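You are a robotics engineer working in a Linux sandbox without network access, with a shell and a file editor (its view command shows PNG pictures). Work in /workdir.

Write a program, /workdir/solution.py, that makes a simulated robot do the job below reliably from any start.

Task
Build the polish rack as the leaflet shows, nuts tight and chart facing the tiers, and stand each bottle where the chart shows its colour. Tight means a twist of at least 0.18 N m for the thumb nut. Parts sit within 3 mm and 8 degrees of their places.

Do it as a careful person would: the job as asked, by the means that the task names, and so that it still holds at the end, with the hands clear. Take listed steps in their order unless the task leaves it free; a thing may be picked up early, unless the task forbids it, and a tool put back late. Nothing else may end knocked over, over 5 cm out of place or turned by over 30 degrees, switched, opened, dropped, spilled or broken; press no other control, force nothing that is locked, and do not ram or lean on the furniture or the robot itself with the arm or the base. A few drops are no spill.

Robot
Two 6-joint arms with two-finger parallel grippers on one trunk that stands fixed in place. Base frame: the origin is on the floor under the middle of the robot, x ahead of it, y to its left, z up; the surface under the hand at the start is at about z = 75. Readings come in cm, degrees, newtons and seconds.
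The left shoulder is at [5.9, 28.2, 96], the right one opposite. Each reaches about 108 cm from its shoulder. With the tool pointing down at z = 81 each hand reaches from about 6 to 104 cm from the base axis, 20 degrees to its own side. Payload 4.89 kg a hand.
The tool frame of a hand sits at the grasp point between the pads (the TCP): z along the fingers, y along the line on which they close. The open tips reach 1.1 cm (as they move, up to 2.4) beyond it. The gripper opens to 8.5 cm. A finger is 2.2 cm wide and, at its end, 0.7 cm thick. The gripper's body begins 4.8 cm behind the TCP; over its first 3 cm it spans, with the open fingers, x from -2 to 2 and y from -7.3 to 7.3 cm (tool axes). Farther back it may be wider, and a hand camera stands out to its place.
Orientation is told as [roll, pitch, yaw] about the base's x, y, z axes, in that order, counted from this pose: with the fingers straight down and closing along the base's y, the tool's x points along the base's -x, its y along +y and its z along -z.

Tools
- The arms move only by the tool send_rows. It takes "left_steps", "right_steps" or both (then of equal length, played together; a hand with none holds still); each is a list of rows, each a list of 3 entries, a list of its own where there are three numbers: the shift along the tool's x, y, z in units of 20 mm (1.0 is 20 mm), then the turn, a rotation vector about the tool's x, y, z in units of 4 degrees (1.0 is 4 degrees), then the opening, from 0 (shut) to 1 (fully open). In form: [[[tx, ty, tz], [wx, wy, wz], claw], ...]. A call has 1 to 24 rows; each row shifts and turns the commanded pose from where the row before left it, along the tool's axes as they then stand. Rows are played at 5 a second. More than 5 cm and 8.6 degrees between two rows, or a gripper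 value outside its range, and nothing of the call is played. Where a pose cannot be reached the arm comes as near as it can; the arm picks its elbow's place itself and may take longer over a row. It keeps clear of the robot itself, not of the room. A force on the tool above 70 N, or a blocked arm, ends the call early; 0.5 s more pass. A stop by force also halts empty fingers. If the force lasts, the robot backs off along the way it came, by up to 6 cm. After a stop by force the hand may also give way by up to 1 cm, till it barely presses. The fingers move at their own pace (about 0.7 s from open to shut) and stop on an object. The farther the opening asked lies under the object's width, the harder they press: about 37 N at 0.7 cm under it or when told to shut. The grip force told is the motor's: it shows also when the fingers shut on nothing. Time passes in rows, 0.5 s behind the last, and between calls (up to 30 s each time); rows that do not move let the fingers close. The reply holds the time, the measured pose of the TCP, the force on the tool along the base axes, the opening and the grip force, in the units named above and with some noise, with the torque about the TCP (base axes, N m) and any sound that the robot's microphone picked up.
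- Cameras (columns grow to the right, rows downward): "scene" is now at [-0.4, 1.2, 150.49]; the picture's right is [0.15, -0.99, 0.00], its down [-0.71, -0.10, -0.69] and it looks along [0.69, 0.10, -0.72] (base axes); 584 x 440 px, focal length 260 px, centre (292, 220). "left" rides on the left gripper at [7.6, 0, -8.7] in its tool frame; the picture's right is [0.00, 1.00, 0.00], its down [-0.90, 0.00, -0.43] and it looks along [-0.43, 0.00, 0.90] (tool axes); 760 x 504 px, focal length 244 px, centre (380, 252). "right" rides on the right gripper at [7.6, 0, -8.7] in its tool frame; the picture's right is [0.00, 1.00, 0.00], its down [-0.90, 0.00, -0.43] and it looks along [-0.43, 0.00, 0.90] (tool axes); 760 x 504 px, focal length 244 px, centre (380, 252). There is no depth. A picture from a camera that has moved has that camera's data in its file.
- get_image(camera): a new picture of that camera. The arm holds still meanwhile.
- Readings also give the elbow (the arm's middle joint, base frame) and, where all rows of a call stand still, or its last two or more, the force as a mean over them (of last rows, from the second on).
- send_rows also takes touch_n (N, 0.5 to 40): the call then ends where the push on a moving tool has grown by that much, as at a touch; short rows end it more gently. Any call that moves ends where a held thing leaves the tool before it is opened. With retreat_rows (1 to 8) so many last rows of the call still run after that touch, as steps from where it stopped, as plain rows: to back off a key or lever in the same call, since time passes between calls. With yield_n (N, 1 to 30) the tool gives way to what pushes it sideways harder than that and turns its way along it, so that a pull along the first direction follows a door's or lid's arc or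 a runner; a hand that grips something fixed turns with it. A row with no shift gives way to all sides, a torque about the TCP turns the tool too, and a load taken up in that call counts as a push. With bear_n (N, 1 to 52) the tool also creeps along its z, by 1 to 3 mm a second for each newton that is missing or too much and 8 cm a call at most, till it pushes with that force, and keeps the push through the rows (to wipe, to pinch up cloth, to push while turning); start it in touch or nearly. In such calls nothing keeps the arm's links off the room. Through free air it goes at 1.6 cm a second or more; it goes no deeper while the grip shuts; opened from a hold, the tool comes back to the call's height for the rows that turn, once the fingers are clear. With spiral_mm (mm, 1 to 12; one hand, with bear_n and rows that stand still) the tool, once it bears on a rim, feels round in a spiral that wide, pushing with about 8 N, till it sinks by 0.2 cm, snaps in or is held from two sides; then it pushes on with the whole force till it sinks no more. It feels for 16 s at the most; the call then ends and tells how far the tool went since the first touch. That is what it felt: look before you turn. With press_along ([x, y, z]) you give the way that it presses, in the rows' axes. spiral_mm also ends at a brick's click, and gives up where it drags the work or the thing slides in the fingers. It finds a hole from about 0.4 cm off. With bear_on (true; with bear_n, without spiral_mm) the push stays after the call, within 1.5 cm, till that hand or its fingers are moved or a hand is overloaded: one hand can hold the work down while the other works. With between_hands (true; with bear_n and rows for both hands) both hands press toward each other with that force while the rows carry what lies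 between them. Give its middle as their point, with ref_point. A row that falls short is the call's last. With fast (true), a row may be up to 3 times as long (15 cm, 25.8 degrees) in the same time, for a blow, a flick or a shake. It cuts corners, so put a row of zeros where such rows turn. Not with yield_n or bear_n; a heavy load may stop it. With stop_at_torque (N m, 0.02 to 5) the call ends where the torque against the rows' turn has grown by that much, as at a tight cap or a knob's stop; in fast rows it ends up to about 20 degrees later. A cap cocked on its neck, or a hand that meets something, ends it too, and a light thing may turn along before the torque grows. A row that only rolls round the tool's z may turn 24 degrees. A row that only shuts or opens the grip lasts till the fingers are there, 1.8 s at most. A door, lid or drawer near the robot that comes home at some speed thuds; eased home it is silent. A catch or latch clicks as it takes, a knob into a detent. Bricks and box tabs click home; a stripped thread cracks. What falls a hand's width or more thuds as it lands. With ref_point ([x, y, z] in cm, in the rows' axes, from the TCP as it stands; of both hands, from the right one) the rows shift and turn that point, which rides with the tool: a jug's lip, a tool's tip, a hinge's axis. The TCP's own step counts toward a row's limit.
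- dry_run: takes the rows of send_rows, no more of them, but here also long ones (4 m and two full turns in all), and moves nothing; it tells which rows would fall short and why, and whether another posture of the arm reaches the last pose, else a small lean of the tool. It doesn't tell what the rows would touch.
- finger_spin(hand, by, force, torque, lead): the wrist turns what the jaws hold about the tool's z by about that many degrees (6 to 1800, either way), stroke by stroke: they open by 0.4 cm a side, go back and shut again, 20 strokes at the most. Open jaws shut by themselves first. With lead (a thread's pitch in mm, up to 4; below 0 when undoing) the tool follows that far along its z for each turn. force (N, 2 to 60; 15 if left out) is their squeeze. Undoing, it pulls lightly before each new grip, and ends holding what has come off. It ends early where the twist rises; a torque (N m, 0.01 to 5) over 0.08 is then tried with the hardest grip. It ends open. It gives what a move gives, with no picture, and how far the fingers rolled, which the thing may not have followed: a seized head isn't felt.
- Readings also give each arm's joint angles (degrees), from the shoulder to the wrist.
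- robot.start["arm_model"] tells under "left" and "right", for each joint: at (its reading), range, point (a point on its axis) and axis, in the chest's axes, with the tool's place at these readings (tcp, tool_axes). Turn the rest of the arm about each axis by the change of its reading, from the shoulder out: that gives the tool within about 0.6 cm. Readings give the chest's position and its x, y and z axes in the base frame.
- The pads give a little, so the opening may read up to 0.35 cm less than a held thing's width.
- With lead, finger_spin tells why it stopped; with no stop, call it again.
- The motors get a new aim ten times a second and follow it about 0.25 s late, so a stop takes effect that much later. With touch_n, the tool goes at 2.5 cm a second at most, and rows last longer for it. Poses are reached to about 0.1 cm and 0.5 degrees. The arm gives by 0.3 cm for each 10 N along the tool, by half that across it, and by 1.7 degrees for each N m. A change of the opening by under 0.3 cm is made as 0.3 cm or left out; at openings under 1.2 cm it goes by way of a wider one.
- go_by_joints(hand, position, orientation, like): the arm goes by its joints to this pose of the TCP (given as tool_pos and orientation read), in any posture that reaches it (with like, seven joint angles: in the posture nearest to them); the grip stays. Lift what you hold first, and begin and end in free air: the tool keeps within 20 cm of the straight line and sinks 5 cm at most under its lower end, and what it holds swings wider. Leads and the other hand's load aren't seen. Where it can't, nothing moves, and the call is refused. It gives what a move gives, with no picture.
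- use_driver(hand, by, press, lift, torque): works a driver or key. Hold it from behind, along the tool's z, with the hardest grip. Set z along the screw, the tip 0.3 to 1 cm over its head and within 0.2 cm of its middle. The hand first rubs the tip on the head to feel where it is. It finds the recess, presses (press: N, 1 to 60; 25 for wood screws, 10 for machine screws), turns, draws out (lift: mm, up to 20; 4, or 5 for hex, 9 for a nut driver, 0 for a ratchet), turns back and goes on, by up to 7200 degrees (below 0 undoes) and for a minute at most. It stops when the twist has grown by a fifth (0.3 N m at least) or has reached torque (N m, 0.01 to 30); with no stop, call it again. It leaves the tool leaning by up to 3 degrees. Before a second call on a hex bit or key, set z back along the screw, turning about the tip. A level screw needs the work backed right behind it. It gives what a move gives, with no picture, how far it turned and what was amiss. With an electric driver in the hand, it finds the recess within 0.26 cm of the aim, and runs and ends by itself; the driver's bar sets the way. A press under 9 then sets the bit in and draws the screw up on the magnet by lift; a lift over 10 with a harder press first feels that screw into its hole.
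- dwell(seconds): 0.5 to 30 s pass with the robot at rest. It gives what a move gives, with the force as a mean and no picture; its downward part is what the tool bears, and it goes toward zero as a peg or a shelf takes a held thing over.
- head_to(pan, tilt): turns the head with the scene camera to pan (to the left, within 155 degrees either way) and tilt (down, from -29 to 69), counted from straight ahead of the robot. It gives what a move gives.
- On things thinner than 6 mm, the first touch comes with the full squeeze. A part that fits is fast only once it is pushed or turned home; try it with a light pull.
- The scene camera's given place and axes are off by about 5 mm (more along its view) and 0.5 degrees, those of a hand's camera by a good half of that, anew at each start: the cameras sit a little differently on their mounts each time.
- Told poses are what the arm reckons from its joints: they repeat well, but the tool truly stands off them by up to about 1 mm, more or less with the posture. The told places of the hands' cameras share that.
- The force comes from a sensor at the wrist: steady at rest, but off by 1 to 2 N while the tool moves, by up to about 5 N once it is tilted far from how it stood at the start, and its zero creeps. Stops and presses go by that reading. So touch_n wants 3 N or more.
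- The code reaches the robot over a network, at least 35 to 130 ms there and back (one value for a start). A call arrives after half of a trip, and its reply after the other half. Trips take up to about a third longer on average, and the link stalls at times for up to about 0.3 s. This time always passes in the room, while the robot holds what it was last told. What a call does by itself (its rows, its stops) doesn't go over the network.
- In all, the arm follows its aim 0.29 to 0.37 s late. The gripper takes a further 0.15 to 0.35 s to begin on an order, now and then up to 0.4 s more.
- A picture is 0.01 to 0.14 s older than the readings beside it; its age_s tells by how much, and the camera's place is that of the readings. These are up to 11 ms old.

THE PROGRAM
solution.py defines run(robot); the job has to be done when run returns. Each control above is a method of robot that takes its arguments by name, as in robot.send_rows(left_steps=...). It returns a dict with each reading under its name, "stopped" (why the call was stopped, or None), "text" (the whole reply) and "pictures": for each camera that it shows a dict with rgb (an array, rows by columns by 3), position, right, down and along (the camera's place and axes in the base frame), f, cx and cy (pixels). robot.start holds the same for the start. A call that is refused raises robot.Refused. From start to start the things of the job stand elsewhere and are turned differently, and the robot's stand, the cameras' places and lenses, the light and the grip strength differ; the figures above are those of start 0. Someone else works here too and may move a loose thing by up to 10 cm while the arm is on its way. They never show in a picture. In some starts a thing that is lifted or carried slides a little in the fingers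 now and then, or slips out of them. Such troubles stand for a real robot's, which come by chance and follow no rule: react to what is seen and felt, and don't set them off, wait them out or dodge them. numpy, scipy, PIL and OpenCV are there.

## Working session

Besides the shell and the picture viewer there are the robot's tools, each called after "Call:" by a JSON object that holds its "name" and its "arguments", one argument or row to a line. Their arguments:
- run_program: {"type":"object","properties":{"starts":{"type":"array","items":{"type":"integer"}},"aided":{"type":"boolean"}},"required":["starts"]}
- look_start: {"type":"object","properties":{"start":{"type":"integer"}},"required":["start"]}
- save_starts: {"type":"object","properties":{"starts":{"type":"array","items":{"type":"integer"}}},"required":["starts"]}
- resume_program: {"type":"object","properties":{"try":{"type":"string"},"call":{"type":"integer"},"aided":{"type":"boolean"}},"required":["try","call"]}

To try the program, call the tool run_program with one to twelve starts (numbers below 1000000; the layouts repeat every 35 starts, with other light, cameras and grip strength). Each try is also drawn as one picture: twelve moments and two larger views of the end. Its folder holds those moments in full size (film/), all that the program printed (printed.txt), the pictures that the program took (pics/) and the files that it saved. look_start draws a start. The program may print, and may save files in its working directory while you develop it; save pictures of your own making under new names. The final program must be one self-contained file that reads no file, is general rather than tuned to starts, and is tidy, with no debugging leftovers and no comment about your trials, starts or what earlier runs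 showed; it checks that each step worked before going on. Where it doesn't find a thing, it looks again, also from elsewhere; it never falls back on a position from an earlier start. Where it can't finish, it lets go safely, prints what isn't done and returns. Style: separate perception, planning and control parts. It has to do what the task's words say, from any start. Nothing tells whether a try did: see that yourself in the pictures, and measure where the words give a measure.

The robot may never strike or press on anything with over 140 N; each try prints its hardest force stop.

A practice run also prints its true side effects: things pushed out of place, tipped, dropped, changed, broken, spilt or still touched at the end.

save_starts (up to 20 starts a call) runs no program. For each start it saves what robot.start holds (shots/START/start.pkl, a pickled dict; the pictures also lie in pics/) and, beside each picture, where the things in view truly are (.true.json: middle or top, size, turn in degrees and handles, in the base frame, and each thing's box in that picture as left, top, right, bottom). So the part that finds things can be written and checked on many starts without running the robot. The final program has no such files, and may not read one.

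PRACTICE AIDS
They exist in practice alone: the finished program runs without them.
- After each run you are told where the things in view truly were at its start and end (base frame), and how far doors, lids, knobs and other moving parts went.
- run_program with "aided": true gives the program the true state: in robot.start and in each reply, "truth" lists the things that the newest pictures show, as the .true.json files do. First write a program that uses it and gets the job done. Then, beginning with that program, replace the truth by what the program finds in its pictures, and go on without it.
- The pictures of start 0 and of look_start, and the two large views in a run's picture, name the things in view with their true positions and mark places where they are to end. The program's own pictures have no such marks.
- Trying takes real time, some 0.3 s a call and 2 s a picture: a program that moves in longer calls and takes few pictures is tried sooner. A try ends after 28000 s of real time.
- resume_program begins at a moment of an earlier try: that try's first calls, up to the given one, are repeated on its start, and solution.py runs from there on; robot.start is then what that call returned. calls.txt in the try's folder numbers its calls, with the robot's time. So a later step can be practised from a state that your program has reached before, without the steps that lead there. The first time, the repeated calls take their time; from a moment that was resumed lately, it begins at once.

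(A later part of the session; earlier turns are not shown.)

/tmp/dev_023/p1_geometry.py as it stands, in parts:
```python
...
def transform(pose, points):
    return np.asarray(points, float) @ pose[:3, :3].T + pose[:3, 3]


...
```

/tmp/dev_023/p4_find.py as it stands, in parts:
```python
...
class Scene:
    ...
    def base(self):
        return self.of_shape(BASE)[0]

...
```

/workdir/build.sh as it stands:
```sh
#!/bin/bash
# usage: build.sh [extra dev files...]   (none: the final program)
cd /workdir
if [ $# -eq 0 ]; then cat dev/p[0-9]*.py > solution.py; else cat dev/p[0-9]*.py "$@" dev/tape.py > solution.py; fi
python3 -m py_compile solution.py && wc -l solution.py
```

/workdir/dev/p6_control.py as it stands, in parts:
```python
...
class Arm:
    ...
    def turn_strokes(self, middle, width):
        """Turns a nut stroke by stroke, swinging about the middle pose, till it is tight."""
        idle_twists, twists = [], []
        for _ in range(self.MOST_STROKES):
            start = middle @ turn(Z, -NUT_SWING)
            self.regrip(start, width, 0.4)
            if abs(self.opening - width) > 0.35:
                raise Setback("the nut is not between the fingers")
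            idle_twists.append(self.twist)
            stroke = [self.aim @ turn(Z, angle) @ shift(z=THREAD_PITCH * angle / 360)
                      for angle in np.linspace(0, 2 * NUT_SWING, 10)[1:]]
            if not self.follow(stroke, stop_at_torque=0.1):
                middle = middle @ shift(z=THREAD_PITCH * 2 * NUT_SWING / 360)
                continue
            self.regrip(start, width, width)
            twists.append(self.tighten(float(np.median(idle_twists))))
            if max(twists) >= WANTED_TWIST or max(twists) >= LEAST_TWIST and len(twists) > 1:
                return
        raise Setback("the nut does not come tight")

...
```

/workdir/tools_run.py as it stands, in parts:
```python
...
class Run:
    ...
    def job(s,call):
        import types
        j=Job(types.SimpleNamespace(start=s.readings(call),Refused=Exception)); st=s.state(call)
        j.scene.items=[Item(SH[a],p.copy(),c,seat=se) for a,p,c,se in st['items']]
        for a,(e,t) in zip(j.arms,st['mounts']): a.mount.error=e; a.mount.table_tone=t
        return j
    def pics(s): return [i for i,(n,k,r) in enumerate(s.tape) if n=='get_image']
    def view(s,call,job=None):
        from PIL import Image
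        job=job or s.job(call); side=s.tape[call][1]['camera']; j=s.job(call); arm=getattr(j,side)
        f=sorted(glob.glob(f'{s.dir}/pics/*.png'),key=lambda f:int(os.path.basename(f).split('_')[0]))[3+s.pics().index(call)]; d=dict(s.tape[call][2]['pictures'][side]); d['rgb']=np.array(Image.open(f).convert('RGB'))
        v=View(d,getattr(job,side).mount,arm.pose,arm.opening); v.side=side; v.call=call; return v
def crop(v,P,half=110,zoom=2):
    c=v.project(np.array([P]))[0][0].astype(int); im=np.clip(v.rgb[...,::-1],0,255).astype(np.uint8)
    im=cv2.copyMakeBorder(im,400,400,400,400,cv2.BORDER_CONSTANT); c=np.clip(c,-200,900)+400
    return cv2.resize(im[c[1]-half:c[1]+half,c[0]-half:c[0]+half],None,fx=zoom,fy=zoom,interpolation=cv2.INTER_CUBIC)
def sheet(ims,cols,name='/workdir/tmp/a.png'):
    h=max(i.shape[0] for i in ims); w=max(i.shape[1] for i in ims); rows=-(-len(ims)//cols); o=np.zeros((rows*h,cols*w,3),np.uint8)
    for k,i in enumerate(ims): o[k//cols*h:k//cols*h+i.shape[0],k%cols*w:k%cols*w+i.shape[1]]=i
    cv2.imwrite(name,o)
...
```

```bash
cd /workdir; ls runs/023_start210 runs/023_start210/film; for d in runs/023_*; do echo "$(basename $d) twists: $(grep ' tighten ' $d/log.txt | awk '{printf "%s(z%s) ", $4, substr($5,3)}') inspect: $(grep ' inspect ' $d/log.txt | tail -1 | cut -d' ' -f4-)"; done; cat tmp/y6.py
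```

```text
runs/023_start210:
calls.txt
film
film.png
log.txt
pics
printed.txt
solution.py
states.pkl
tape.pkl

runs/023_start210/film:
00_0s.png
01_33s.png
02_99s.png
03_125s.png
04_158s.png
05_220s.png
06_279s.png
07_397s.png
08_496s.png
09_615s.png
10_845s.png
11_928s.png
023_start210 twists: 0.280(z93.52) 0.270(z93.65)  inspect: inspect [] 
023_start216 twists: 0.255(z93.57) 0.270(z93.57) 0.270(z93.55)  inspect: inspect [] 
023_start217 twists: 0.340(z93.55) 0.290(z93.69)  inspect: inspect [] 
023_start218 twists: 0.300(z93.64) 0.280(z93.57)  inspect: inspect [] 
023_start219 twists: 0.295(z93.57) 0.260(z93.57) 0.265(z93.54)  inspect: inspect [] 
023_start221 twists: 0.280(z93.51) 0.310(z93.60)  inspect: inspect [] 
023_start226 twists: 0.270(z93.60) 0.290(z93.59)  inspect: inspect [] 
023_start229 twists: 0.275(z93.57) 0.280(z93.61)  inspect: inspect [] 
023_start233 twists: 0.290(z93.88) 0.310(z93.59)  inspect: inspect [] 
023_start234 twists: 0.320(z93.54) 0.280(z93.52)  inspect: inspect [] 
023_start235 twists: 0.350(z93.59) 0.270(z93.60)  inspect: inspect [] 
023_start237 twists: 0.270(z93.56) 0.270(z93.63)  inspect: inspect [] 
exec(open('/workdir/tools_run.py').read())
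ims=[]
for name in sys.argv[1:]:
    R=Run(name); P=[p for p in R.pics() if p<=R.states[0]['call']]; j=R.job(R.states[0]['call'])
    vs=[R.view(c,j) for c in P]
    xs=np.arange(115,35,-0.25); ys=np.arange(95,-95,-0.25)
    G=np.stack(np.broadcast_arrays(xs[:,None],ys[None,:],TABLE_Z),-1)
    best=np.full(G.shape[:2],1e9); out=np.zeros((*G.shape[:2],3))
    for v in vs:
        uv,d=v.project(G); ok=v.shows(G); dist=np.linalg.norm(G-v.eye,axis=-1); m=ok&(dist<best)
        out[m]=v.sample(uv,v.rgb)[m]; best[m]=dist[m]
    im=out[...,::-1].clip(0,255).astype(np.uint8).copy()
    for t in j.scene.of_shape(TRAY):
        c=transform(t.pose,np.array(rectangle(*TRAY_HALF,0))); cv2.polylines(im,[np.c_[(95-c[:,1])*4,(115-c[:,0])*4].astype(np.int32)],True,(0,0,255),1)
    cv2.putText(im,name,(5,15),0,0.5,(0,255,255),1); ims.append(im)
sheet(ims,2)
```

```bash
cd /workdir && awk '/===== right nut/{f=1} /===== black bottle/{f=0} f' runs/023_start234/log.txt | grep -v "track_rack\|fit_held\|>recover" | sed 's/Limits(gap=//; s/-0\.0,/0,/g' | cut -c1-200 | head -70
```

```text
[208 466s] >attempt ===== right nut
[208 466s]  plan nut [55.32, -25.63, 75.9] [0.0, 0, -0.0] s=0.89 right c=0.0 w=2.6 ['yaw -0 lean 0 gap 2.0', 'yaw 86 lean 0 gap 1.1'] 
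[212 474s]  confirm True nut [55.35, -25.63, 75.9] [0.0, 0, -0.03] s=0.92 moved [0.03, 0.0, 0.0, 0, 0.0, -0.03] 
[212 474s]  sighting red bottle 0.33 
[216 482s]  take F[-1.0, 0.6, -0.9] M[-0.09, -0.15, -0.02] o2.64 
[218 485s] !!follow the nut has slipped out of the fingers
[218 485s] >lose nut [55.38, -25.5, 102.37] [0.0, 0, 0.3] s=0.92
[220 487s] >attempt ===== right nut
[220 487s] >search [ 55.4 -25.5 103.3]
[226 493s]  update True lacking [] new ['nut [55.77, -30.14, 78.41] [-180.0, 0, 180.0] s=0.59'] cpu6
[226 493s]  search True cpu6
[226 493s]  plan nut NO PLAN gap 0.2, lean=68.0, swing=0) goals 8 
[226 493s]  plan nut [55.77, -30.14, 78.41] [-180.0, 0, 180.0] s=0.59 ASIDE right c=0.0 w=2.6 ['yaw 90 lean 45 gap 2.0', 'yaw -2 lean 45 gap 2.0'] 
[226 493s]  plan nut NO PLAN gap 0.2, lean=68.0, swing=0) goals 1 
[226 493s]  plan nut NO PLAN gap 0.2, lean=68.0, swing=0) goals 1 
[226 493s]  plan nut NO PLAN gap 0.2, lean=68.0, swing=0) goals 1 
[226 493s]  plan nut NO PLAN gap 0.2, lean=68.0, swing=0) goals 1 
[226 493s]  plan nut NO PLAN gap 0.2, lean=68.0, swing=0) goals 1 
[226 493s]  plan nut [55.77, -30.14, 78.41] [-180.0, 0, 180.0] s=0.59 left c=0.0 w=2.6 ['yaw -0 lean 45 gap 2.0', 'yaw -2 lean 45 gap 2.0'] 
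[231 521s]  confirm True nut [55.84, -30.06, 78.45] [-180.0, 0.0, -179.95] s=0.59 moved [-0.07, 0.08, -0.04, 0.0, 0, -0.05] 
[236 530s] !!take the fingers did not shut on the nut
[236 530s] >lose nut [55.84, -30.06, 78.45] [-180.0, 0.0, -179.95] s=0.59
[236 530s] >attempt ===== right nut
[236 530s] >search [ 55.8 -30.1  77.5]
[245 544s]  update True lacking [] new ['nut [56.04, -30.33, 77.8] [-180.0, 0, 180.0] s=0.59'] cpu8
[245 544s]  search True cpu8
[245 544s]  plan nut NO PLAN gap 0.2, lean=68.0, swing=0) goals 8 
[245 544s]  plan nut [56.04, -30.33, 77.8] [-180.0, 0, 180.0] s=0.59 ASIDE right c=0.0 w=2.6 ['yaw 90 lean 45 gap 2.0', 'yaw -2 lean 45 gap 2.0'] 
[245 544s]  plan nut NO PLAN gap 0.2, lean=68.0, swing=0) goals 1 
[245 544s]  plan nut NO PLAN gap 0.2, lean=68.0, swing=0) goals 1 
[245 544s]  plan nut NO PLAN gap 0.2, lean=68.0, swing=0) goals 1 
[245 544s]  plan nut NO PLAN gap 0.2, lean=68.0, swing=0) goals 1 
[245 544s]  plan nut NO PLAN gap 0.2, lean=68.0, swing=0) goals 1 
[245 544s]  plan nut [56.04, -30.33, 77.8] [-180.0, 0, 180.0] s=0.59 left c=0.0 w=2.6 ['yaw -0 lean 45 gap 2.0', 'yaw -2 lean 45 gap 2.0'] 
[250 575s]  confirm True nut [56.87, -30.35, 77.8] [180.0, 0.0, 179.85] s=0.55 moved [-0.83, -0.02, 0, 0, 0, 0.15] 
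[255 584s] !!take the fingers did not shut on the nut
[255 584s] >lose nut [56.87, -30.35, 77.8] [180.0, 0.0, 179.85] s=0.55
[255 584s] >attempt ===== right nut
[255 584s] >search [ 56.9 -30.3  76.9]
[264 598s]  update True lacking [] new ['nut [55.97, -29.33, 77.18] [89.51, 89.99, -1.58] s=0.79'] cpu9
[264 598s]  search True cpu9
[264 598s]  plan nut [55.97, -29.33, 77.18] [89.51, 89.99, -1.58] s=0.79 ASIDE right c=0.0 w=2.6 ['yaw -91 lean 45 gap 1.3', 'yaw -0 lean 45 gap 2.0'] 
[264 598s]  plan nut [55.97, -29.33, 77.18] [89.51, 89.99, -1.58] s=0.79 right c=0.0 w=2.6 ['yaw -91 lean 45 gap 1.3', 'yaw 30 lean 45 gap 2.0'] 
[268 614s]  confirm True nut [55.93, -29.28, 77.18] [-89.86, -89.97, 178.46] s=0.88 moved [0.0, 0.04, -0.06, -0.3, 0.0, 0.03] 
[272 622s]  take F[0.6, -0.5, -1.1] M[0.1, 0.02, 0.04] o2.60 
[272 622s] >put_down [ 56.2 -25.   75.9]
[274 627s]  measure_load slip [-0.08, 0.01, 0.13, 0.0, -6.26, 0.0] s=0.96 F[-1.2, 0.4, -0.7] M[-0.02, -0.13, -0.18] o2.60 
[276 632s]  follow STOP stopped in row 10 (right hand): the force on the tool changed by as mu F[-1.0, 0.4, -0.5] M[0.04, -0.22, -0.19] o2.60 
[276 632s]  lower_to True h=0.03 F[-1.0, 0.4, -0.5] M[0.04, -0.22, -0.19] o2.60 
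[278 635s] >attempt ===== right nut
[278 635s]  plan nut [56.16, -25.02, 75.9] [0.0, 0.0, -150.0] s=0.96 right c=0.0 w=2.6 ['yaw 0 lean 0 gap 2.0', 'yaw 86 lean 0 gap 1.1'] 
[282 640s]  confirm True nut [56.17, -25.04, 75.9] [0.0, 0, 0.0] s=0.86 moved [0.01, -0.02, 0, 0.0, 0, 0.0] 
[282 640s]  sighting red bottle 0.30 
[286 648s]  take F[-1.8, 0.7, -0.6] M[-0.11, -0.27, -0.01] o2.60 
[290 656s]  measure_load slip [0.01, 0.01, -0.02, 0.0, 0.0, 0.0] s=0.95 F[-1.2, 0.5, -0.9] M[-0.07, -0.16, 0.01] o2.60 
[293 662s]  follow STOP stopped in row 10 (right hand): the force on the tool changed by as mu F[-1.1, 1.1, 0.6] M[-0.15, -0.14, 0.0] o2.60 
[293 662s]  lower_to True h=0.55 F[-1.1, 1.1, 0.6] M[-0.15, -0.14, 0.0] o2.60 
[294 665s]  start_nut True off [0.01, -0.01, 0.52, -0.23, 0.19, -44.92] 
[342 829s]  follow STOP stopped in row 3 (right hand): the torque grew by the amount asked; th F[-1.9, 0.7, 0.4] M[-0.1, -0.28, -0.11] o2.60 
[349 839s]  tighten 0.280 z=93.52 F[-1.2, 0.7, -0.1] M[-0.1, -0.18, 0.29] o2.60 
[352 842s]  sighting nut 0.86 
```

```bash
cd /workdir && awk '/===== left nut/{f=1} /===== black bottle/{f=0} f' runs/023_start233/log.txt | grep -v "track_rack\|>recover" | sed 's/Limits(gap=//; s/-0\.0,/0,/g' | cut -c1-190; cat > tmp/z1.py <<'EOF'
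# last inspection pictures of runs, cropped about the rack; strokes per nut
exec(open('/workdir/tools_run.py').read())
ims=[]
for name in sys.argv[1:]:
    R=Run(name); c=R.pics()[-1]; j=R.job(c); v=R.view(c,j)
    P=transform(j.scene.base.pose,(1,0,10))
    im=crop(v,P,half=190,zoom=1).copy(); cv2.putText(im,name[4:],(5,18),0,0.6,(0,0,0),2); ims.append(im)
    n=[];k=0
    for nm,kw,r in R.tape:
        if 'stop_at_torque' in kw: k+=1
        if nm=='get_image' and k: n.append(k); k=0
    print(name,'strokes',n)
sheet(ims,4)
EOF
python3 tmp/z1.py $(ls runs | grep ^023)
```

```text
[136 263s] >attempt ===== left nut
[136 263s]  plan nut [63.2, -29.86, 75.9] [0.0, 0, -0.01] s=0.91 right c=0.0 w=2.6 ['yaw 15 lean 0 gap 1.3', 'yaw -90 lean 0 gap 1.1'] 
[140 270s]  confirm True nut [63.2, -29.89, 75.9] [0.0, 0.0, 15.01] s=0.90 moved [-0.01, -0.02, 0.0, 0, 0.0, 0.02] 
[144 278s]  take F[-0.5, -0.4, -0.8] M[0.06, -0.06, -0.02] o2.67 
[145 278s]  fit_held [0.07, 0.02, 0.0, 0, 0, -0.0] s=0.93 
[147 284s]  measure_load slip [0.05, 0.0, -0.09, 0, 0.1, -0.0] s=0.94 F[-0.1, 0.1, -0.1] M[0.01, -0.02, 0.0] o2.67 
[150 289s]  follow STOP stopped in row 9 (right hand): the force on the tool changed by as muc F[-0.3, -0.1, 1.5] M[0.0, -0.07, 0.02] o2.67 
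[150 289s]  lower_to True h=1.21 F[-0.3, -0.1, 1.5] M[0.0, -0.07, 0.02] o2.67 
[151 292s]  start_nut True off [0, 0.01, 0.66, 0.06, 0.02, -44.93] 
[201 447s]  follow STOP stopped in row 3 (right hand): the torque grew by the amount asked; th F[-0.1, -0.2, 0.3] M[0.06, 0.02, -0.14] o2.60 
[207 455s]  tighten 0.290 z=93.88 F[0.2, -0.2, 0.5] M[0.04, 0.01, 0.28] o2.64 
[210 458s]  sighting nut 0.87 
[210 458s] >attempt ===== right nut
[210 458s]  plan nut [61.09, -35.5, 75.9] [0.0, 0, -0.01] s=0.90 right c=0.0 w=2.6 ['yaw -0 lean 0 gap 2.0', 'yaw 90 lean 0 gap 1.1'] 
[214 466s]  confirm True nut [61.11, -35.49, 75.9] [0.0, 0.0, 0.2] s=0.89 moved [0.01, 0.01, 0, 0, 0.0, 0.21] 
[218 474s]  take F[0.1, -0.1, -0.6] M[0.01, 0.01, -0.01] o2.67 
[219 474s]  fit_held [0.06, 0.01, 0.0, 0.0, 0, 0.0] s=0.94 
[222 481s]  measure_load slip [0.12, 0.03, -0.06, 0.0, 0.1, 0.0] s=0.92 F[0.3, 0.2, 0.1] M[-0.02, 0.04, 0.0] o2.64 
[225 487s]  lower_to False h=0.29 F[-0.1, 0.8, 0.1] M[0.03, 0.03, 0.0] o2.64 
[226 490s]  start_nut True off [0.0, -0.03, 0.27, 0.26, -0.03, -44.8] 
[274 637s]  follow STOP stopped in row 3 (right hand): the torque grew by the amount asked; th F[0.5, 0.6, 0.6] M[-0.08, 0.08, -0.1] o2.60 
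[284 650s]  tighten 0.310 z=93.59 F[0.2, 0.5, 0.7] M[-0.07, 0.03, 0.31] o2.64 
[287 653s]  sighting nut 0.92 
023_start210 strokes [24, 23]
023_start216 strokes [25, 24]
023_start217 strokes [24, 24]
023_start218 strokes [24, 24]
023_start219 strokes [24, 24]
023_start221 strokes [24, 24]
023_start226 strokes [24, 24]
023_start229 strokes [24, 24]
023_start233 strokes [25, 24]
023_start234 strokes [24, 24]
023_start235 strokes [24, 24]
023_start237 strokes [23, 24]
```

View /workdir/tmp/a.png

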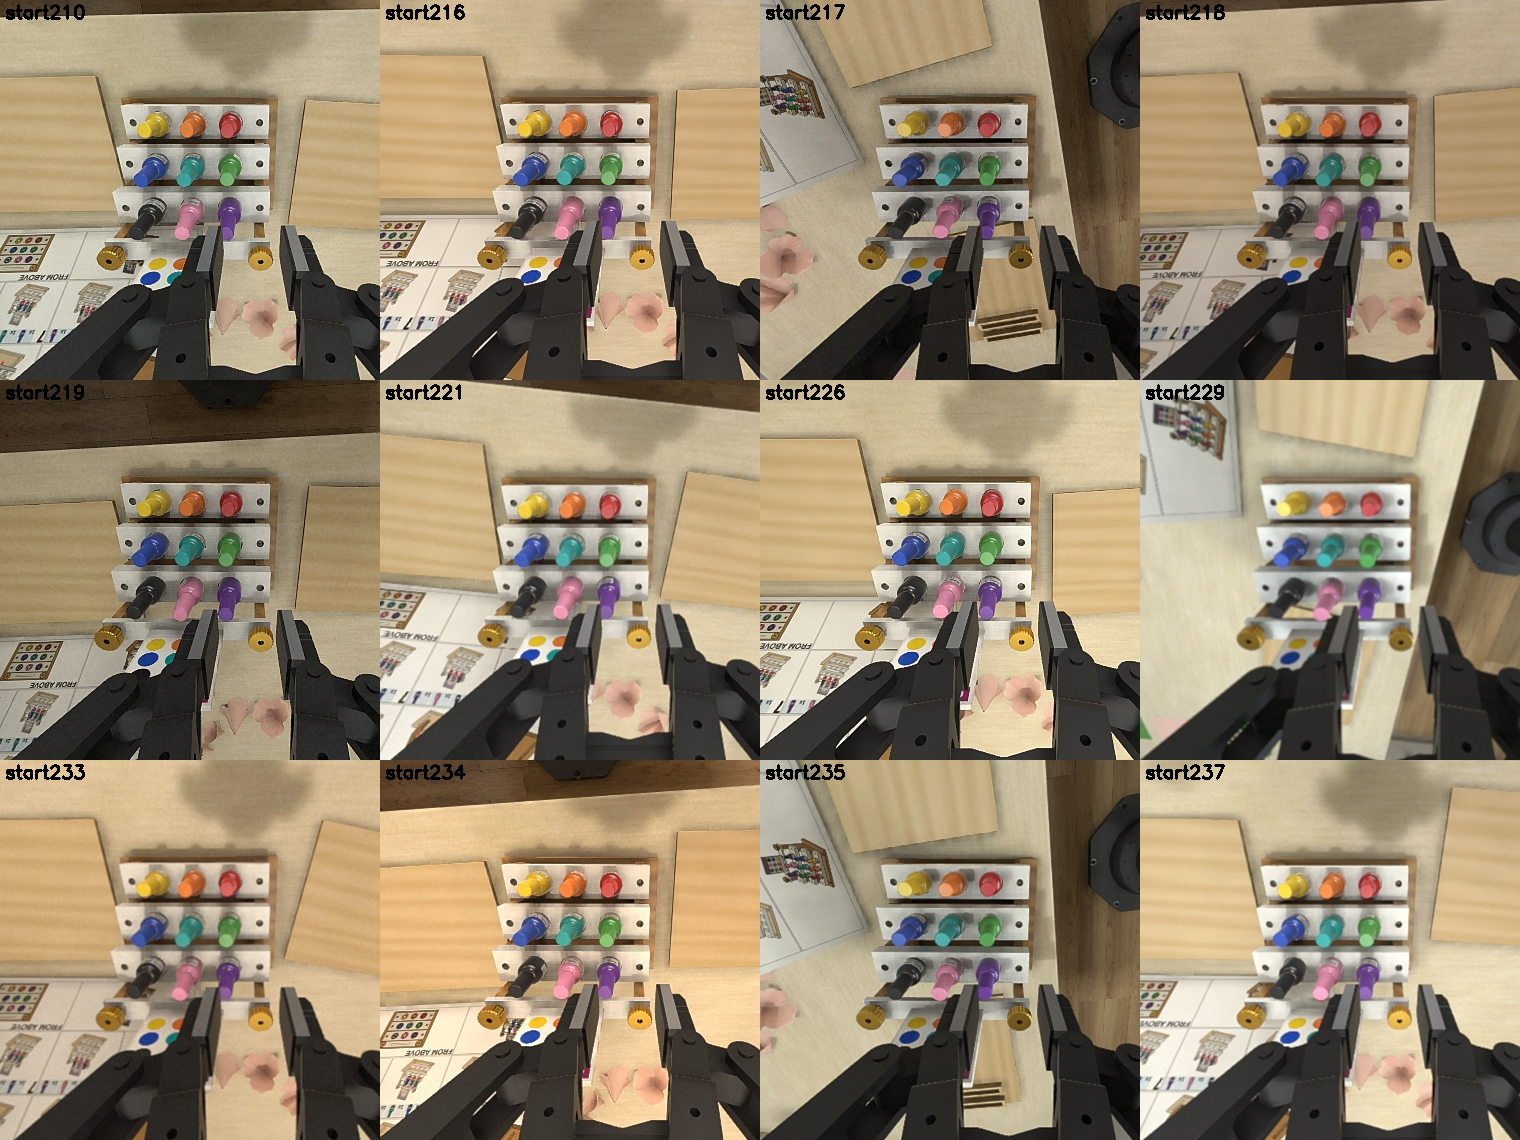

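```bash
cd /workdir && ./build.sh; for m in pyflakes flake8 black pylint ruff pycodestyle; do python3 -c "import $m" 2>/dev/null && echo have $m; done; awk 'length>120{print FILENAME":"FNR": "length}' dev/p*.py | wc -l; awk 'length>120{print FILENAME":"FNR": "$0}' dev/p*.py | sed 's/dev\///' | cut -c1-175; python3 - <<'EOF'
import ast,re,collections
src=open('/workdir/solution.py').read(); t=ast.parse(src)
words=collections.Counter(re.findall(r'[A-Za-z_]\w*',src))
names=set()
for n in ast.walk(t):
    if isinstance(n,(ast.FunctionDef,ast.ClassDef)): names.add(n.name)
    if isinstance(n,ast.Name) and isinstance(n.ctx,ast.Store): names.add(n.id)
    if isinstance(n,ast.Attribute) and isinstance(n.ctx,ast.Store): names.add(n.attr)
    if isinstance(n,ast.alias): names.add(n.asname or n.name)
    if isinstance(n,ast.arg): names.add(n.arg)
print('once:',[n for n in names if words[n]==1])
for f in ast.walk(t):
    if isinstance(f,ast.FunctionDef):
        st={n.id for n in ast.walk(f) if isinstance(n,ast.Name) and isinstance(n.ctx,ast.Store)}|{a.arg for a in f.args.args}
        ld={n.id for n in ast.walk(f) if isinstance(n,ast.Name) and isinstance(n.ctx,ast.Load)}
        if st-ld-{'_','self'}: print(f.name,st-ld-{'_','self'})
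EOF
grep -l "not where it was" runs/0{13,14,15,16,19,20,21,23}*/printed.txt | xargs grep -H "not where" | cut -c1-120
```

```text
2620 solution.py
36
p2_models.py:49:                 self.add_line(start + sign * half, end + sign * half, (inward * 1.5, sign * normal), (-2 * sign * half, -inward))
p2_models.py:168:     shape = Shape("tier", ("white", "glare"), list(itertools.product((-1.2, 1.2), (-8.5, -7, -2.3, 2.3, 7, 8.5), [1.8])))
p2_models.py:312:     least = np.min([np.linalg.norm(np.maximum(gap, 0), axis=1) + np.minimum(gap.max(axis=1), 0) for gap in gaps], axis=0)
p3_fit.py:60:     return np.stack([log_rgb[..., 0] - log_rgb[..., 1], log_rgb[..., 2] - log_rgb[..., 1], log_rgb.max(axis=-1)], axis=-1)
p4_find.py:101:         points, normals, signed, upright = (column[::round(area.step / 0.25)] for column in edge_template(self.shape, rest))
p4_find.py:109:                                        ~signed * np.cos(2 * angles), ~signed * np.sin(2 * angles), np.zeros(len(angles))])
p4_find.py:116:             score *= (sum(self.fill(z)[window] for z, window in self.windows(transform(turned, inside))) / len(inside)) ** 2
p4_find.py:121:         return [(best[row, column] / len(points), level_pose((area.xs[row], area.ys[column], 0), best_yaw[row, column]) @ rest)
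p4_find.py:126:     """Sets each camera's tone of the table by the commonest tone that it shows at the points, which have a known one."""
p4_find.py:204:         return item.place[2] + min(z * up[2] - radius * np.hypot(*up[:2]) for _, profile in item.shape.lathes for z, radius in profile)
p4_find.py:296:         near = [item for item in known if item.shape not in FIXTURES and (np.abs(item.middle[:2] - area.centre) < 12).all()]
p4_find.py:297:         heights = np.arange(TABLE_Z, max([HOLDER_Z, *(item.points[:, 2].max() for item in near if item.shape is not BOTTLE)]) + 1, 1.2)
p4_find.py:320:     guesses = [(score, Item(shape, pose)) for rest, yaws in rests for score, pose in planes.likely_poses(rest, yaws, count + 5)]
p4_find.py:403:             np.add.at(votes[row, column], view.sample(view.project(points[seen])[0], view.materials, cv2.INTER_NEAREST), 1)
p4_find.py:449:     """The leaflet, as the leaning plane that holds most picture features, and the lamp beside it; [] if there is none."""
p4_find.py:546:         rack.lathes += [(centre + np.multiply(place, (1, 1, 0)), profile + (place[2], 0)) for centre, profile in shape.lathes]
p4_find.py:597:                 self.items += find_parts(shape, RESTS[shape], self.lacking(shape), views, area, self.items, least_credit)
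p5_planning.py:155:     """A clear route; near the end of the arm's reach it may lead by gates nearer to the shoulder. None if there is none."""
p5_planning.py:165:             route = hop if None in (hop, route) else Route(route.up, [*route.onward, first, *hop.up, *hop.onward], hop.joints)
p5_planning.py:193:         for lowest, radius, beyond, spare, extra in ((4.4, CAP_RADIUS, 0.85, 1.5, 0.0), (4.4, CAP_RADIUS, 0.6, 0.8, 0.6),
p5_planning.py:220:     TIER: [grasp_at((0, y, z), turn(Z, 90), 2 * TIER_HALF[0], opening, abs(y) / 4 + 2 * (z - 0.45) + 0.6 * (5.8 - opening))
p5_planning.py:234:             for grasp in turning_grasps(CHART, (0, 0, 4.5), Z, fall[2, :3], 2 * PANEL_HALF[1], FULL_OPENING, (45, 62, 90))]
p5_planning.py:356:         if plan_route(arm.kinematics, taking.joints, lifted @ grasp.tool, hovering @ grasp.tool, grasp.width, obstacles, load):
p5_planning.py:383:     return [tool_pose((centre[0] + x, centre[1] + sign * y, TABLE_Z + height), sign * yaw) for x, y, height, yaw in places]
p6_control.py:47:           NUT: Joint(NUT_ON_STUD, 1.08), BOTTLE: Joint(SOCKET_DEPTH, 0.4, spirals=(3,)), HOLDER: Joint(TONGUE_DEPTH, 0.7)}
p6_control.py:115:             part, asked = path[first:first + self.MOST_ROWS], openings[first:first + self.MOST_ROWS].clip(0, FULL_OPENING)
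p6_control.py:121:             if not stopped and not options and (distance(self.pose, part[-1]) > 0.8 or turn_between(self.pose, part[-1]) > 4):
p6_control.py:281:         """Turns the gripped nut on in small steps till it is tight or the swing is used up; returns the most twist felt."""
p7_job.py:45:     SURVEY_LOOKOUTS = [(0, 8, 27, 90), (0, 4, 27, -90), (0, 22, 27, -90), (0, 40, 29, -90), (2, 36, 29, 0), (-4, 20, 27, 0)]
p7_job.py:50:     WIDE_LOOKOUTS = [(-8, 12, 34, 0), (-8, 34, 34, 0), (-8, 56, 34, 0), (14, 56, 34, 0), (14, 34, 34, 0), (14, 10, 36, 0)]
p7_job.py:121:             views = self.look_from(self.arm_near(chart.place), [tool_pose(chart.place + 20 * Z - reach * heading(yaw), yaw) for yaw in yaws])
p7_job.py:312:             stance = best_stance(arm, NUT, like_poses(NUT, nut.pose), grasp, scene.without(nut), Limits(swing=NUT_SWING))
p7_job.py:332:             rests = any(arm.lower_to(pose, 0.4, beyond=1.4, touch=touch) and arm.height_over(pose) < 0.7 for touch in (4, 7))
p7_job.py:368:         halfway = [spot for turned in HALFWAY[item.shape] for spot in self.spare_places(item, at_rest(item.shape, turned))]
p7_job.py:383:         """Does something toward an item that cannot be brought to its goal as it lies; returns whether there is a way."""
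p7_job.py:515:     print("Not done: " + ", ".join(left_open) if left_open else "The rack is built and all bottles stand in their places.")
once: ['__str__']
runs/013_start0/printed.txt:middle tier: the tier is not where it was
runs/013_start2/printed.txt:left nut: the nut is not where it was
runs/013_start2/printed.txt:left nut: the nut is not where it was
runs/013_start2/printed.txt:left nut: the nut is not where it was
runs/013_start2/printed.txt:left nut: the nut is not where it was
runs/013_start2/printed.txt:left nut: the nut is not where it was
runs/013_start2/printed.txt:left nut: the nut is not where it was
runs/013_start2/printed.txt:left nut: the nut is not where it was
runs/013_start2/printed.txt:left nut: the nut is not where it was
runs/014_start32/printed.txt:teal bottle: the teal bottle is not where it was
runs/015_start67/printed.txt:green bottle: the green bottle is not where it was
runs/015_start67/printed.txt:green bottle: the green bottle is not where it was
runs/015_start67/printed.txt:green bottle: the green bottle is not where it was
runs/015_start67/printed.txt:green bottle: the green bottle is not where it was
runs/015_start67/printed.txt:green bottle: the green bottle is not where it was
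runs/015_start67/printed.txt:green bottle: the green bottle is not where it was
runs/015_start67/printed.txt:green bottle: the green bottle is not where it was
runs/015_start67/printed.txt:green bottle: the green bottle is not where it was
runs/015_start67/printed.txt:green bottle: the green bottle is not where it was
runs/015_start67/printed.txt:green bottle: the green bottle is not where it was
runs/015_start67/printed.txt:green bottle: the green bottle is not where it was
runs/015_start67/printed.txt:green bottle: the green bottle is not where it was
runs/015_start67/printed.txt:green bottle: the green bottle is not where it was
runs/015_start67/printed.txt:green bottle: the green bottle is not where it was
runs/015_start67/printed.txt:green bottle: the green bottle is not where it was
runs/015_start67/printed.txt:green bottle: the green bottle is not where it was
runs/015_start67/printed.txt:green bottle: the green bottle is not where it was
runs/015_start67/printed.txt:green bottle: the green bottle is not where it was
runs/015_start67/printed.txt:green bottle: the green bottle is not where it was
runs/015_start67/printed.txt:green bottle: the green bottle is not where it was
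runs/015_start67/printed.txt:green bottle: the green bottle is not where it was
runs/016_start63/printed.txt:top tier: the tier is not where it was
runs/016_start63/printed.txt:right nut: the nut is not where it was
runs/016_start71/printed.txt:blue bottle: the blue bottle is not where it was
runs/020_start127/printed.txt:purple bottle: the blue bottle is not where it was
runs/020_start132/printed.txt:middle tier: the tier is not where it was
runs/021_start143/printed.txt:pink bottle: the pink bottle is not where it was
runs/021_start151/printed.txt:right nut: the nut is not where it was
runs/021_start151/printed.txt:right nut: the nut is not where it was
runs/021_start151/printed.txt:right nut: the nut is not where it was
runs/021_start151/printed.txt:right nut: the nut is not where it was
```

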